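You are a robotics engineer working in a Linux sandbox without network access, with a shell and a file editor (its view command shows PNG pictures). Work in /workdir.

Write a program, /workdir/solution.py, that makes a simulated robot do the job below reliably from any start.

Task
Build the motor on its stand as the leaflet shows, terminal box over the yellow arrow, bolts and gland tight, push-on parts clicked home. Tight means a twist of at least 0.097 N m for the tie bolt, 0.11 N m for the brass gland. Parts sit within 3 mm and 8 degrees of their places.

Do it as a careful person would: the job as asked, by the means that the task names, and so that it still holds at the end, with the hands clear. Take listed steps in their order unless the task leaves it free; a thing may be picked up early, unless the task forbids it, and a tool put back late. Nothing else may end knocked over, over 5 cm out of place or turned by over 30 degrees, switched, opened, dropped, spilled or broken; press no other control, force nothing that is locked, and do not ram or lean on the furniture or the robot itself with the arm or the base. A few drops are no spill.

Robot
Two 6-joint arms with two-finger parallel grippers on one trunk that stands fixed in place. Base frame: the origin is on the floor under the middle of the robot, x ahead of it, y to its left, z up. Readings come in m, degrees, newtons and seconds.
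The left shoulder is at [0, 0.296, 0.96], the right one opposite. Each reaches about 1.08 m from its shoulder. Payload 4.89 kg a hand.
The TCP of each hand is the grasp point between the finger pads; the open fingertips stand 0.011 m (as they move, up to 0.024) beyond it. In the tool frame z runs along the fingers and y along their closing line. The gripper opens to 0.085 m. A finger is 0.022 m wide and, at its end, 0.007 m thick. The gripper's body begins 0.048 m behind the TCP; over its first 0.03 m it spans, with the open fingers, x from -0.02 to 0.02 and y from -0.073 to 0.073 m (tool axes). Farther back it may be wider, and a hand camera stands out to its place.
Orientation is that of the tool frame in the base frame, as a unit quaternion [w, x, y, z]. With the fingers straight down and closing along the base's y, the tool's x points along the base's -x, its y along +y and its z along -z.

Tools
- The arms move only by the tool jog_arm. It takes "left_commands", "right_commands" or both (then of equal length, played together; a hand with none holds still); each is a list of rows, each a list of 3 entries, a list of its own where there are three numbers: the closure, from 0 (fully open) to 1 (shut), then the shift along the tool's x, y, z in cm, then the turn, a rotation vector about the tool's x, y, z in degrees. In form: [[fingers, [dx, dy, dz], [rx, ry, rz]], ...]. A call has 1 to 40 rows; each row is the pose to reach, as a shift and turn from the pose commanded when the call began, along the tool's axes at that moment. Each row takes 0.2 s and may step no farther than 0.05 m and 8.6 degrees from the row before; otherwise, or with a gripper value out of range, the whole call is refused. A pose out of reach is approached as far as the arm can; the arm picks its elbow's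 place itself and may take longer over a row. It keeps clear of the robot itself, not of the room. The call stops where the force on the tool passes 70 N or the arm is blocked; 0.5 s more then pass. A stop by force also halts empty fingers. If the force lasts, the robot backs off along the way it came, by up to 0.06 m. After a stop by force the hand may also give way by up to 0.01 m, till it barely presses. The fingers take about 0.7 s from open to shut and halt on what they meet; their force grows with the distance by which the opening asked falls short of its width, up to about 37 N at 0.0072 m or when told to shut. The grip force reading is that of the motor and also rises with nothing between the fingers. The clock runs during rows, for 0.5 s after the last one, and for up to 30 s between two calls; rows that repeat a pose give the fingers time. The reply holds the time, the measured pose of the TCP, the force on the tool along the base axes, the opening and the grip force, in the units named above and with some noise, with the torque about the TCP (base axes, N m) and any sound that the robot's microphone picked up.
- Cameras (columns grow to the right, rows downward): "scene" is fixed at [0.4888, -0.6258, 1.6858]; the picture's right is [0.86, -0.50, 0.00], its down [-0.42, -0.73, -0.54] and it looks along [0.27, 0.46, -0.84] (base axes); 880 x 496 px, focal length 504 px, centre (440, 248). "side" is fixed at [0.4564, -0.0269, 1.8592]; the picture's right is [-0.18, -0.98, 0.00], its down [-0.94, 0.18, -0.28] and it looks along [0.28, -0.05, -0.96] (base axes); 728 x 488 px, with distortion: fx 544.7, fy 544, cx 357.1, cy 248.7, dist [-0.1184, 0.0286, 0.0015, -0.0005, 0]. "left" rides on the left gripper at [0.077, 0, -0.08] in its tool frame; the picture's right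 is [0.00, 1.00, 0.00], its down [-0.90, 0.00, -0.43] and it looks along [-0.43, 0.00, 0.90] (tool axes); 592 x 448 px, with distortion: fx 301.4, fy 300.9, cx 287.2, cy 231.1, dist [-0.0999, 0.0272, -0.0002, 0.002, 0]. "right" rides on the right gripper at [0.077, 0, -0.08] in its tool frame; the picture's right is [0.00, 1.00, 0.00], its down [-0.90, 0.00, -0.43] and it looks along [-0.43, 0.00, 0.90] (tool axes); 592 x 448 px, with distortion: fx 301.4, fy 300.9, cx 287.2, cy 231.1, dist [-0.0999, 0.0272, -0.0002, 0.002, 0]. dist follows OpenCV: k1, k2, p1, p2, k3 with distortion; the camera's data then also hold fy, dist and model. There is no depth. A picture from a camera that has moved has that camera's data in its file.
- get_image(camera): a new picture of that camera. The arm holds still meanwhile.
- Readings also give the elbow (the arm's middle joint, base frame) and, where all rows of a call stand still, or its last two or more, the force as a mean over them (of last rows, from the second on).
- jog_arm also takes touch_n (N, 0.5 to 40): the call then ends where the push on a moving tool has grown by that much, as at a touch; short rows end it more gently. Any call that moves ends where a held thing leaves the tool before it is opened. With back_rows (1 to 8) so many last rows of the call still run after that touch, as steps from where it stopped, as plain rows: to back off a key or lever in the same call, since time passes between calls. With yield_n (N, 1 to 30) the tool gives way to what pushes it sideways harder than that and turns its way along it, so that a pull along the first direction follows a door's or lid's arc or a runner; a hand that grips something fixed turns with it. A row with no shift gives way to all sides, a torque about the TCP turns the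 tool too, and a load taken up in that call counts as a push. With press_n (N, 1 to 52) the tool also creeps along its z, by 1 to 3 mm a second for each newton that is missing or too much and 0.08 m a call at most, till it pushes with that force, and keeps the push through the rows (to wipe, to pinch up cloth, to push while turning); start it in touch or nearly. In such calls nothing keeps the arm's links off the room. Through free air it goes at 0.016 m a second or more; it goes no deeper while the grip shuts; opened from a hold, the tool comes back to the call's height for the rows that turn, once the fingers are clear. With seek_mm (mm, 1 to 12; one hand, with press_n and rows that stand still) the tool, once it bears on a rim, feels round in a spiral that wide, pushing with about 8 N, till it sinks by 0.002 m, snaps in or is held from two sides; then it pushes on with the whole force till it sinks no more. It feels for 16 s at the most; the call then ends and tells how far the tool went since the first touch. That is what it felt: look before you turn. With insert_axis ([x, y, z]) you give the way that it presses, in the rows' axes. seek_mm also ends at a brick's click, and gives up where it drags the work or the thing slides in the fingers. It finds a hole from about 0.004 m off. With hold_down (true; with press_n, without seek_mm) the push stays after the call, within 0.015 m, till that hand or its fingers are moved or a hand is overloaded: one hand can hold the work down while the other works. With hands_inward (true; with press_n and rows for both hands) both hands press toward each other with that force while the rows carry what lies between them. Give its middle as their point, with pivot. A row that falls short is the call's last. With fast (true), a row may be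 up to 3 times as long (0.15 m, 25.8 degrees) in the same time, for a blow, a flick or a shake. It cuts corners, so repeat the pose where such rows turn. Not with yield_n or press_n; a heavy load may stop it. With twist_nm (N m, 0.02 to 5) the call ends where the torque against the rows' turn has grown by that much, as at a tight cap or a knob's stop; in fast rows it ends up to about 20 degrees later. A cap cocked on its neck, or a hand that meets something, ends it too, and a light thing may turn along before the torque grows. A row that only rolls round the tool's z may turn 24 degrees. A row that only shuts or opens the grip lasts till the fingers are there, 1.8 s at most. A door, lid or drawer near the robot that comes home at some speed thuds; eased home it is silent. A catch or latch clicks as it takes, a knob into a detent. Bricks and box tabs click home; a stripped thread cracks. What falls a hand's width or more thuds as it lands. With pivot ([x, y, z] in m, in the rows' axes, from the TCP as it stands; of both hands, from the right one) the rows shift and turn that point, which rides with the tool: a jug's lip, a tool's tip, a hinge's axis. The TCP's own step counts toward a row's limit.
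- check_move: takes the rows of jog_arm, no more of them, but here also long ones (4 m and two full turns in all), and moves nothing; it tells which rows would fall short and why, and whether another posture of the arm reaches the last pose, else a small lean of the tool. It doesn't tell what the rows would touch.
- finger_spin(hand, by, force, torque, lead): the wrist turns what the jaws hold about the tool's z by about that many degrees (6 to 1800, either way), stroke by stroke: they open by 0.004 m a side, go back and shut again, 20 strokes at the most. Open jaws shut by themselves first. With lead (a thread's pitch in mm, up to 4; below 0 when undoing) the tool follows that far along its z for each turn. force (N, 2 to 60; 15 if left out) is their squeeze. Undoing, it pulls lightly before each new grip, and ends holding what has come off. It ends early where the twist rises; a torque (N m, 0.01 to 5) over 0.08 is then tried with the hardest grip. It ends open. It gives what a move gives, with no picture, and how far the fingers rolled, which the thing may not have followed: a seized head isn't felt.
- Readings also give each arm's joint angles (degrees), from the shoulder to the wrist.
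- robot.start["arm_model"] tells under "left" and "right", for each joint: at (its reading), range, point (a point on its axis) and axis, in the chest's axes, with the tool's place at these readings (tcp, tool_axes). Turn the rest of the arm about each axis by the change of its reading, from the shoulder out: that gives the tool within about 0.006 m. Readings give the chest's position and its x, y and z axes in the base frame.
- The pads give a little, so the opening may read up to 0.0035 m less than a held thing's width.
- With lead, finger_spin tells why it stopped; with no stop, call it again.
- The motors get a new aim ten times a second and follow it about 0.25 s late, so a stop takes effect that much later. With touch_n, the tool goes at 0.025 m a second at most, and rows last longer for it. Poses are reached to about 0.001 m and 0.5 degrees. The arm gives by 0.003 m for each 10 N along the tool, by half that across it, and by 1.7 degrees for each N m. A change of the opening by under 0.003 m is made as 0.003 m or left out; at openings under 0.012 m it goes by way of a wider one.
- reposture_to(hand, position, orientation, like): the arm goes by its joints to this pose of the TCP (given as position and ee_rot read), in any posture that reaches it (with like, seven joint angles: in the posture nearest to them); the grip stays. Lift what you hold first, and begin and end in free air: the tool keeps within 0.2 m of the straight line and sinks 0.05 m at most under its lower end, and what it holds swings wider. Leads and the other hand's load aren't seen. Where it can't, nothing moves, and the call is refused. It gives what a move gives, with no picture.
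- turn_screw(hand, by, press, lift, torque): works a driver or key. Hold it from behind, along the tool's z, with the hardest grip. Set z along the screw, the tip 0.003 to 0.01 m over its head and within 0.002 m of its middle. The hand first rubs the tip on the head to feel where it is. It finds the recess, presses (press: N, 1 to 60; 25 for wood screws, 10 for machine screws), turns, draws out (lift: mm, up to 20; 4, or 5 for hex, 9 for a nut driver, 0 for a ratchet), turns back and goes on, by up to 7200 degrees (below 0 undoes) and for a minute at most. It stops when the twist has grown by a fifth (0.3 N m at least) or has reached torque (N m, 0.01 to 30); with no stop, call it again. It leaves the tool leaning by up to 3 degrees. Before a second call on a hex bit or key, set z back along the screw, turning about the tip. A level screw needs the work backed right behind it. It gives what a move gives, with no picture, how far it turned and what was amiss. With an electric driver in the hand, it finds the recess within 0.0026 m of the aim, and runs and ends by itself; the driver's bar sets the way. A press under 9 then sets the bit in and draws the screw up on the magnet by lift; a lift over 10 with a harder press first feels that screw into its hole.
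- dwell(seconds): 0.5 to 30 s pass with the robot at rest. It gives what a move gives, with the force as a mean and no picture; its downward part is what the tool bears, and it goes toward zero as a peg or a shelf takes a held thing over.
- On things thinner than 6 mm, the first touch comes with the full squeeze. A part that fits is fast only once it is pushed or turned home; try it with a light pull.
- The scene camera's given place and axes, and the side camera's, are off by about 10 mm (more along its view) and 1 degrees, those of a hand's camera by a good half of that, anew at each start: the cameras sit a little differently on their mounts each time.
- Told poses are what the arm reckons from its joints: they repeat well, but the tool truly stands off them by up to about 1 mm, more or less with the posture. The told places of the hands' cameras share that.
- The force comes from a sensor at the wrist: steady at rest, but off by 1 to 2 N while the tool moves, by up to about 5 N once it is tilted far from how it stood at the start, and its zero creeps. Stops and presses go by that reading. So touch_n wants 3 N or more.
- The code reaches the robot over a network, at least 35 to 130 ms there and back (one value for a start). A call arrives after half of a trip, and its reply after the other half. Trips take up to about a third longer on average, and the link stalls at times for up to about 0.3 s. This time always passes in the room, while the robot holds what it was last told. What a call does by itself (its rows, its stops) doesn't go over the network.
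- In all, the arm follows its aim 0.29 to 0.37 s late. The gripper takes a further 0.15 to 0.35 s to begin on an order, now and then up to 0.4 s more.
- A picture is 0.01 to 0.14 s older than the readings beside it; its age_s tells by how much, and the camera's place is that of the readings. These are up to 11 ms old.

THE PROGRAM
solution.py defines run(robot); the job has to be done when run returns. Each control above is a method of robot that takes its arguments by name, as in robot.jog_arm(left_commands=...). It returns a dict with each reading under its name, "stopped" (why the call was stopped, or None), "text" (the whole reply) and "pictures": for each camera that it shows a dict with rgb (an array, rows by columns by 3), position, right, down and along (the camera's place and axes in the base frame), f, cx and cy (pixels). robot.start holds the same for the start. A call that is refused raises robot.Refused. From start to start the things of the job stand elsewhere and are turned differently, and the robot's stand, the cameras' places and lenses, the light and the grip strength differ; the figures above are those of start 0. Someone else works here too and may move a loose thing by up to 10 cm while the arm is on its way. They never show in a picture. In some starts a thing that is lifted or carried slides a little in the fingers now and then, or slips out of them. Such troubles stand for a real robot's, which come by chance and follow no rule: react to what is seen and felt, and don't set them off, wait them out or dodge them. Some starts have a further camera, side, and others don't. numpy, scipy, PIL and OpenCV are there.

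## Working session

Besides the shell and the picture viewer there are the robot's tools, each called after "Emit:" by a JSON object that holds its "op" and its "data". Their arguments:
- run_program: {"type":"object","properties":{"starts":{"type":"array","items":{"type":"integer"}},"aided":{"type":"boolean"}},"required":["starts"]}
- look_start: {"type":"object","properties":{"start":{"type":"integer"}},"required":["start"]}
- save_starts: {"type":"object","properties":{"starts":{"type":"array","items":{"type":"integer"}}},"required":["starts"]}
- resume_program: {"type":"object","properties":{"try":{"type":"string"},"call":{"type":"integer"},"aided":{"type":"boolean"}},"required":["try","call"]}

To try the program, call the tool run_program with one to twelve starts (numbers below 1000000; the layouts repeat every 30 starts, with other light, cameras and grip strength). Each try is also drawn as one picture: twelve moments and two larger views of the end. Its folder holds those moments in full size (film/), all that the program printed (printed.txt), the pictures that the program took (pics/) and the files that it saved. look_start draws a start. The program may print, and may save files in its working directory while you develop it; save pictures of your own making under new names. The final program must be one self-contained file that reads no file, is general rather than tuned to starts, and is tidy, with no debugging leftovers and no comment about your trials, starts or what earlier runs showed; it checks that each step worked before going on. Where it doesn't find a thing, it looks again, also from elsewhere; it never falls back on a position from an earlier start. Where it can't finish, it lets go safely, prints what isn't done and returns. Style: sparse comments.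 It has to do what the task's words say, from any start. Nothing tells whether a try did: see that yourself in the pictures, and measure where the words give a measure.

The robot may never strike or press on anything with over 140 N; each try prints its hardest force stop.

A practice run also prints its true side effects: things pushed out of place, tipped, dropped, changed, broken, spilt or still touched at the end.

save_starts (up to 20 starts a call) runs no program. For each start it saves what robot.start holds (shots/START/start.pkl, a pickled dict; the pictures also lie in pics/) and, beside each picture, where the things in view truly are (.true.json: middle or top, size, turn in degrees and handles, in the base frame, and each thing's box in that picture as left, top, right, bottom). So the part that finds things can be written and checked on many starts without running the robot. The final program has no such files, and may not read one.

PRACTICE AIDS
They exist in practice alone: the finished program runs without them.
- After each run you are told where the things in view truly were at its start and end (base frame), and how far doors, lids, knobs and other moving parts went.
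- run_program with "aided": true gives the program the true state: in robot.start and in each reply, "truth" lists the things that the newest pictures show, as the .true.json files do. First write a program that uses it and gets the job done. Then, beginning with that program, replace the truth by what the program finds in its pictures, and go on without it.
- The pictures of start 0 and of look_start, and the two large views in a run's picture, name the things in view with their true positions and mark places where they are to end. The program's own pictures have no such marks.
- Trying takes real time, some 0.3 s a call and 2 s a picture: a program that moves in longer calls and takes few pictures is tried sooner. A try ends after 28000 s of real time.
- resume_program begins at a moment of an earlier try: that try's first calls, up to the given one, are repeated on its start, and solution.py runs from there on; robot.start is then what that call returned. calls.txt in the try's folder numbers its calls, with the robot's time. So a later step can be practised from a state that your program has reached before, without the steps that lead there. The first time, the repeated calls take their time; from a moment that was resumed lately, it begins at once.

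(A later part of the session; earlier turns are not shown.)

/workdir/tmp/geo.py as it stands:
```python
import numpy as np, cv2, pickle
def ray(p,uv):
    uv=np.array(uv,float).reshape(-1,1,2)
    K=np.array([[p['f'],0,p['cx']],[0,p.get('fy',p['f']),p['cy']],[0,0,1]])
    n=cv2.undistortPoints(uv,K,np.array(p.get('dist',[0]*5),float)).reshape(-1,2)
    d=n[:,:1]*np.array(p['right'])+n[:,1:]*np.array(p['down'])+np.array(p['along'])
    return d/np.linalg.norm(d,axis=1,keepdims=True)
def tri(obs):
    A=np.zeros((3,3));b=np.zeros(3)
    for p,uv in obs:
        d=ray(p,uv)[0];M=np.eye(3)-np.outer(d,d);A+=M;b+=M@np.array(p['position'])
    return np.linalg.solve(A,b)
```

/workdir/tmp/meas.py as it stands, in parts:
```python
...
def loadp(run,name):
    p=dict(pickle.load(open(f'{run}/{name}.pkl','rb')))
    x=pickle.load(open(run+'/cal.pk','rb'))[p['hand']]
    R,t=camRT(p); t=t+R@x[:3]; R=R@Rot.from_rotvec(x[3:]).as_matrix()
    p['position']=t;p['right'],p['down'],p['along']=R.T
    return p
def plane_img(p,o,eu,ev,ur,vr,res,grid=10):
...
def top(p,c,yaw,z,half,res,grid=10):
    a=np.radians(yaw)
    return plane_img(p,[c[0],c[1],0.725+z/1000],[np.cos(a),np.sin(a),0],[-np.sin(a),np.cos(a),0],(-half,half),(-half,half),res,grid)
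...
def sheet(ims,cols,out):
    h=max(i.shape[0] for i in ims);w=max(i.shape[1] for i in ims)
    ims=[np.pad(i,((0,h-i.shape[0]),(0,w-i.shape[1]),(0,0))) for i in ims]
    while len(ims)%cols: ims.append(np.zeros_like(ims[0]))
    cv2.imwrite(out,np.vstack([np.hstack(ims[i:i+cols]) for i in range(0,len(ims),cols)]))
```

View /workdir/tmp/a.png

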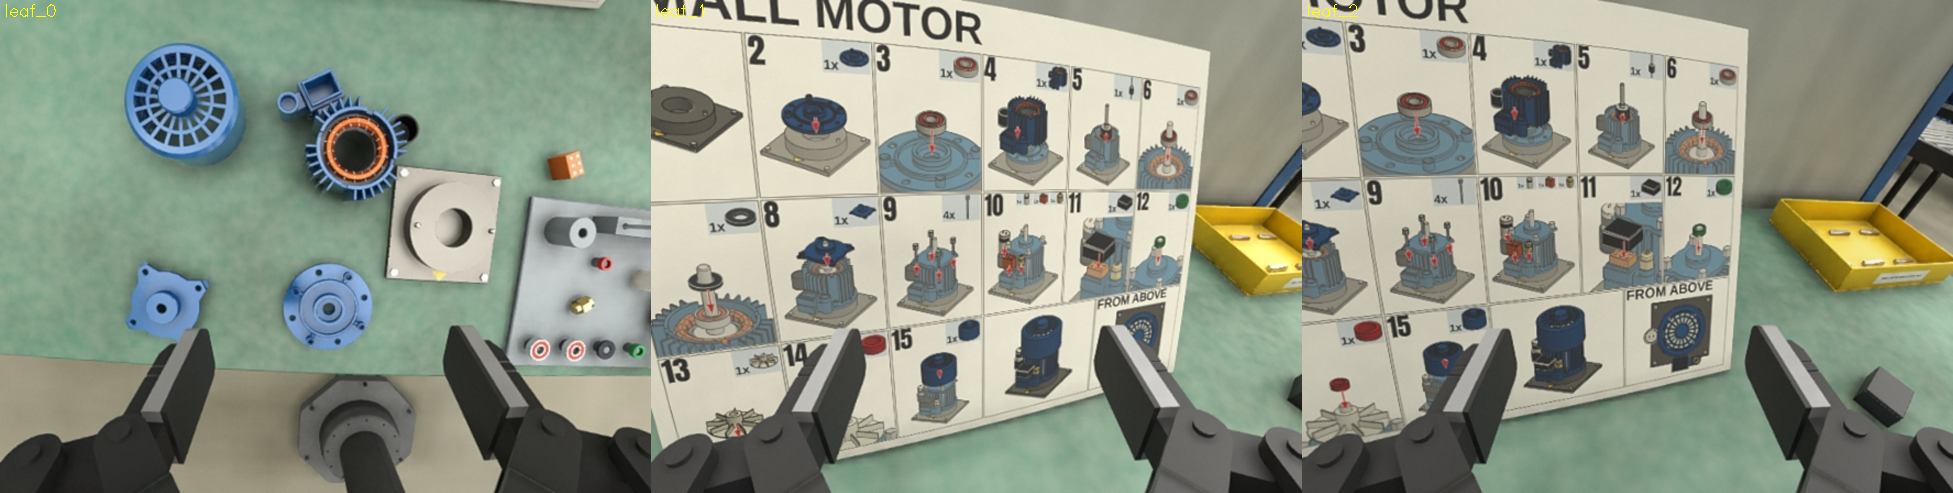

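View /workdir/tmp/b.png

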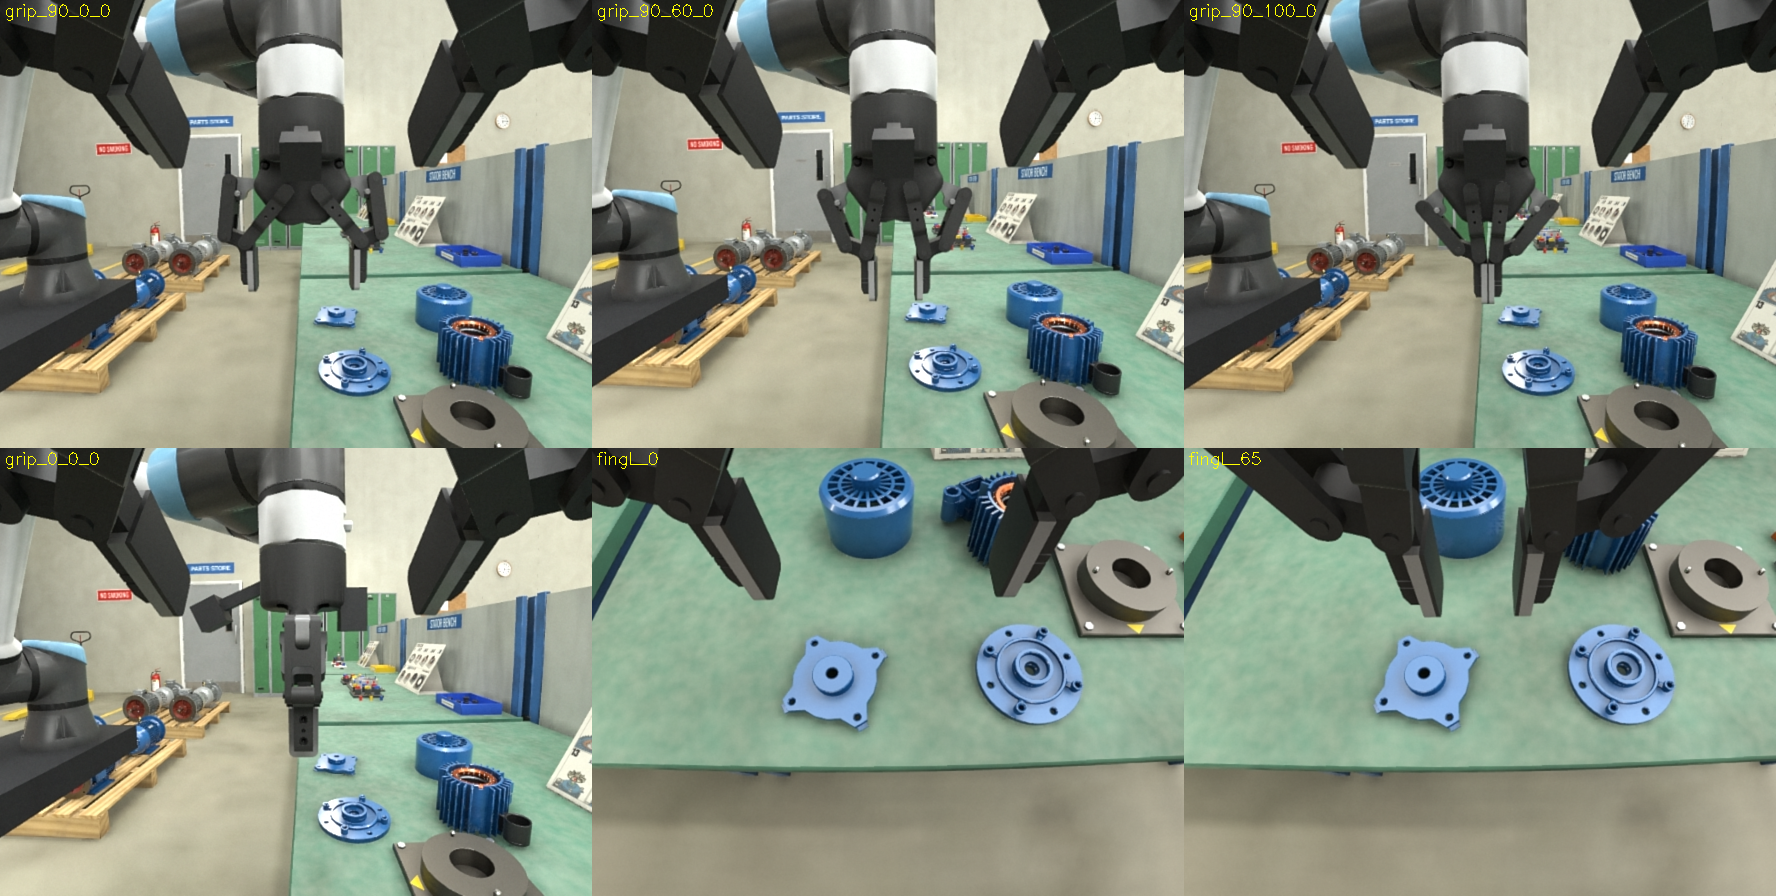

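```bash
cd /workdir; mkdir -p tmp/g13; mv runs/005_start13/grip_*.pkl tmp/g13/; python3 tmp/cal.py runs/005_start13; cp runs/005_start13/cal.pk tmp/g13/; cat > tmp/m1.py <<'E'
exec(open('tmp/meas.py').read())
L=lambda n:loadp('runs/005_start13',n)
G=lambda n:loadp('tmp/g13',n)
o=[0.6202,0.0505,0.9501]
ims=[plane_img(G(n),np.array(o)-[0,dy,0],[1,0,0],[0,0,1],(-110,110),(-30,190),0.34) for n,dy in (('grip_90_0_0',0.011),('grip_90_60_0',0.011),('grip_0_0_0',0))]
r=np.array([0.702,-0.278]);
ims+=[top(L('rotor_0'),r,-93,32,110,0.34),top(L('tray_0'),(0.75,-0.17),0,10,165,0.51,20),top(L('stand_0'),(0.815,0.1),0,35,110,0.34)]
sheet(ims,3,'tmp/a.png')
E
python3 tmp/m1.py
```

```text
12252 4201 med 0.23069638634320952 [-4.0474 -1.774  -3.2107] [ 0.5357 -0.0223  0.6902] sd [0.0428 0.0499 0.0414 0.0069 0.0065 0.0041]
left 27 8.399206638336182
2819 868 med 0.26829111497403146 [-4.4066 -1.9879 -3.1776] [0.5457 0.0394 0.6662] sd [0.1065 0.1337 0.1058 0.0165 0.0151 0.0097]
2673 808 med 0.22038857236985068 [-4.0279 -2.0128 -2.9123] [ 0.519  -0.0242  0.6765] sd [0.0926 0.1258 0.1015 0.0144 0.0146 0.0107]
2418 1007 med 0.34530127605949784 [-2.177   5.0156  2.72  ] [0.2725 0.2421 0.2898] sd [0.087  0.1222 0.127  0.0199 0.0192 0.0171]
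right 11 2.2510063648223877
634 211 med 0.3439678817105396 [-1.5716  4.7945  3.0784] [0.2416 0.1738 0.2852] sd [0.2135 0.581  0.6346 0.048  0.0346 0.0412]
497 273 med 0.27290648014411256 [-1.6342  3.5923  4.4856] [0.1839 0.3184 0.3635] sd [0.152  0.2058 0.2506 0.0423 0.0394 0.0314]
```

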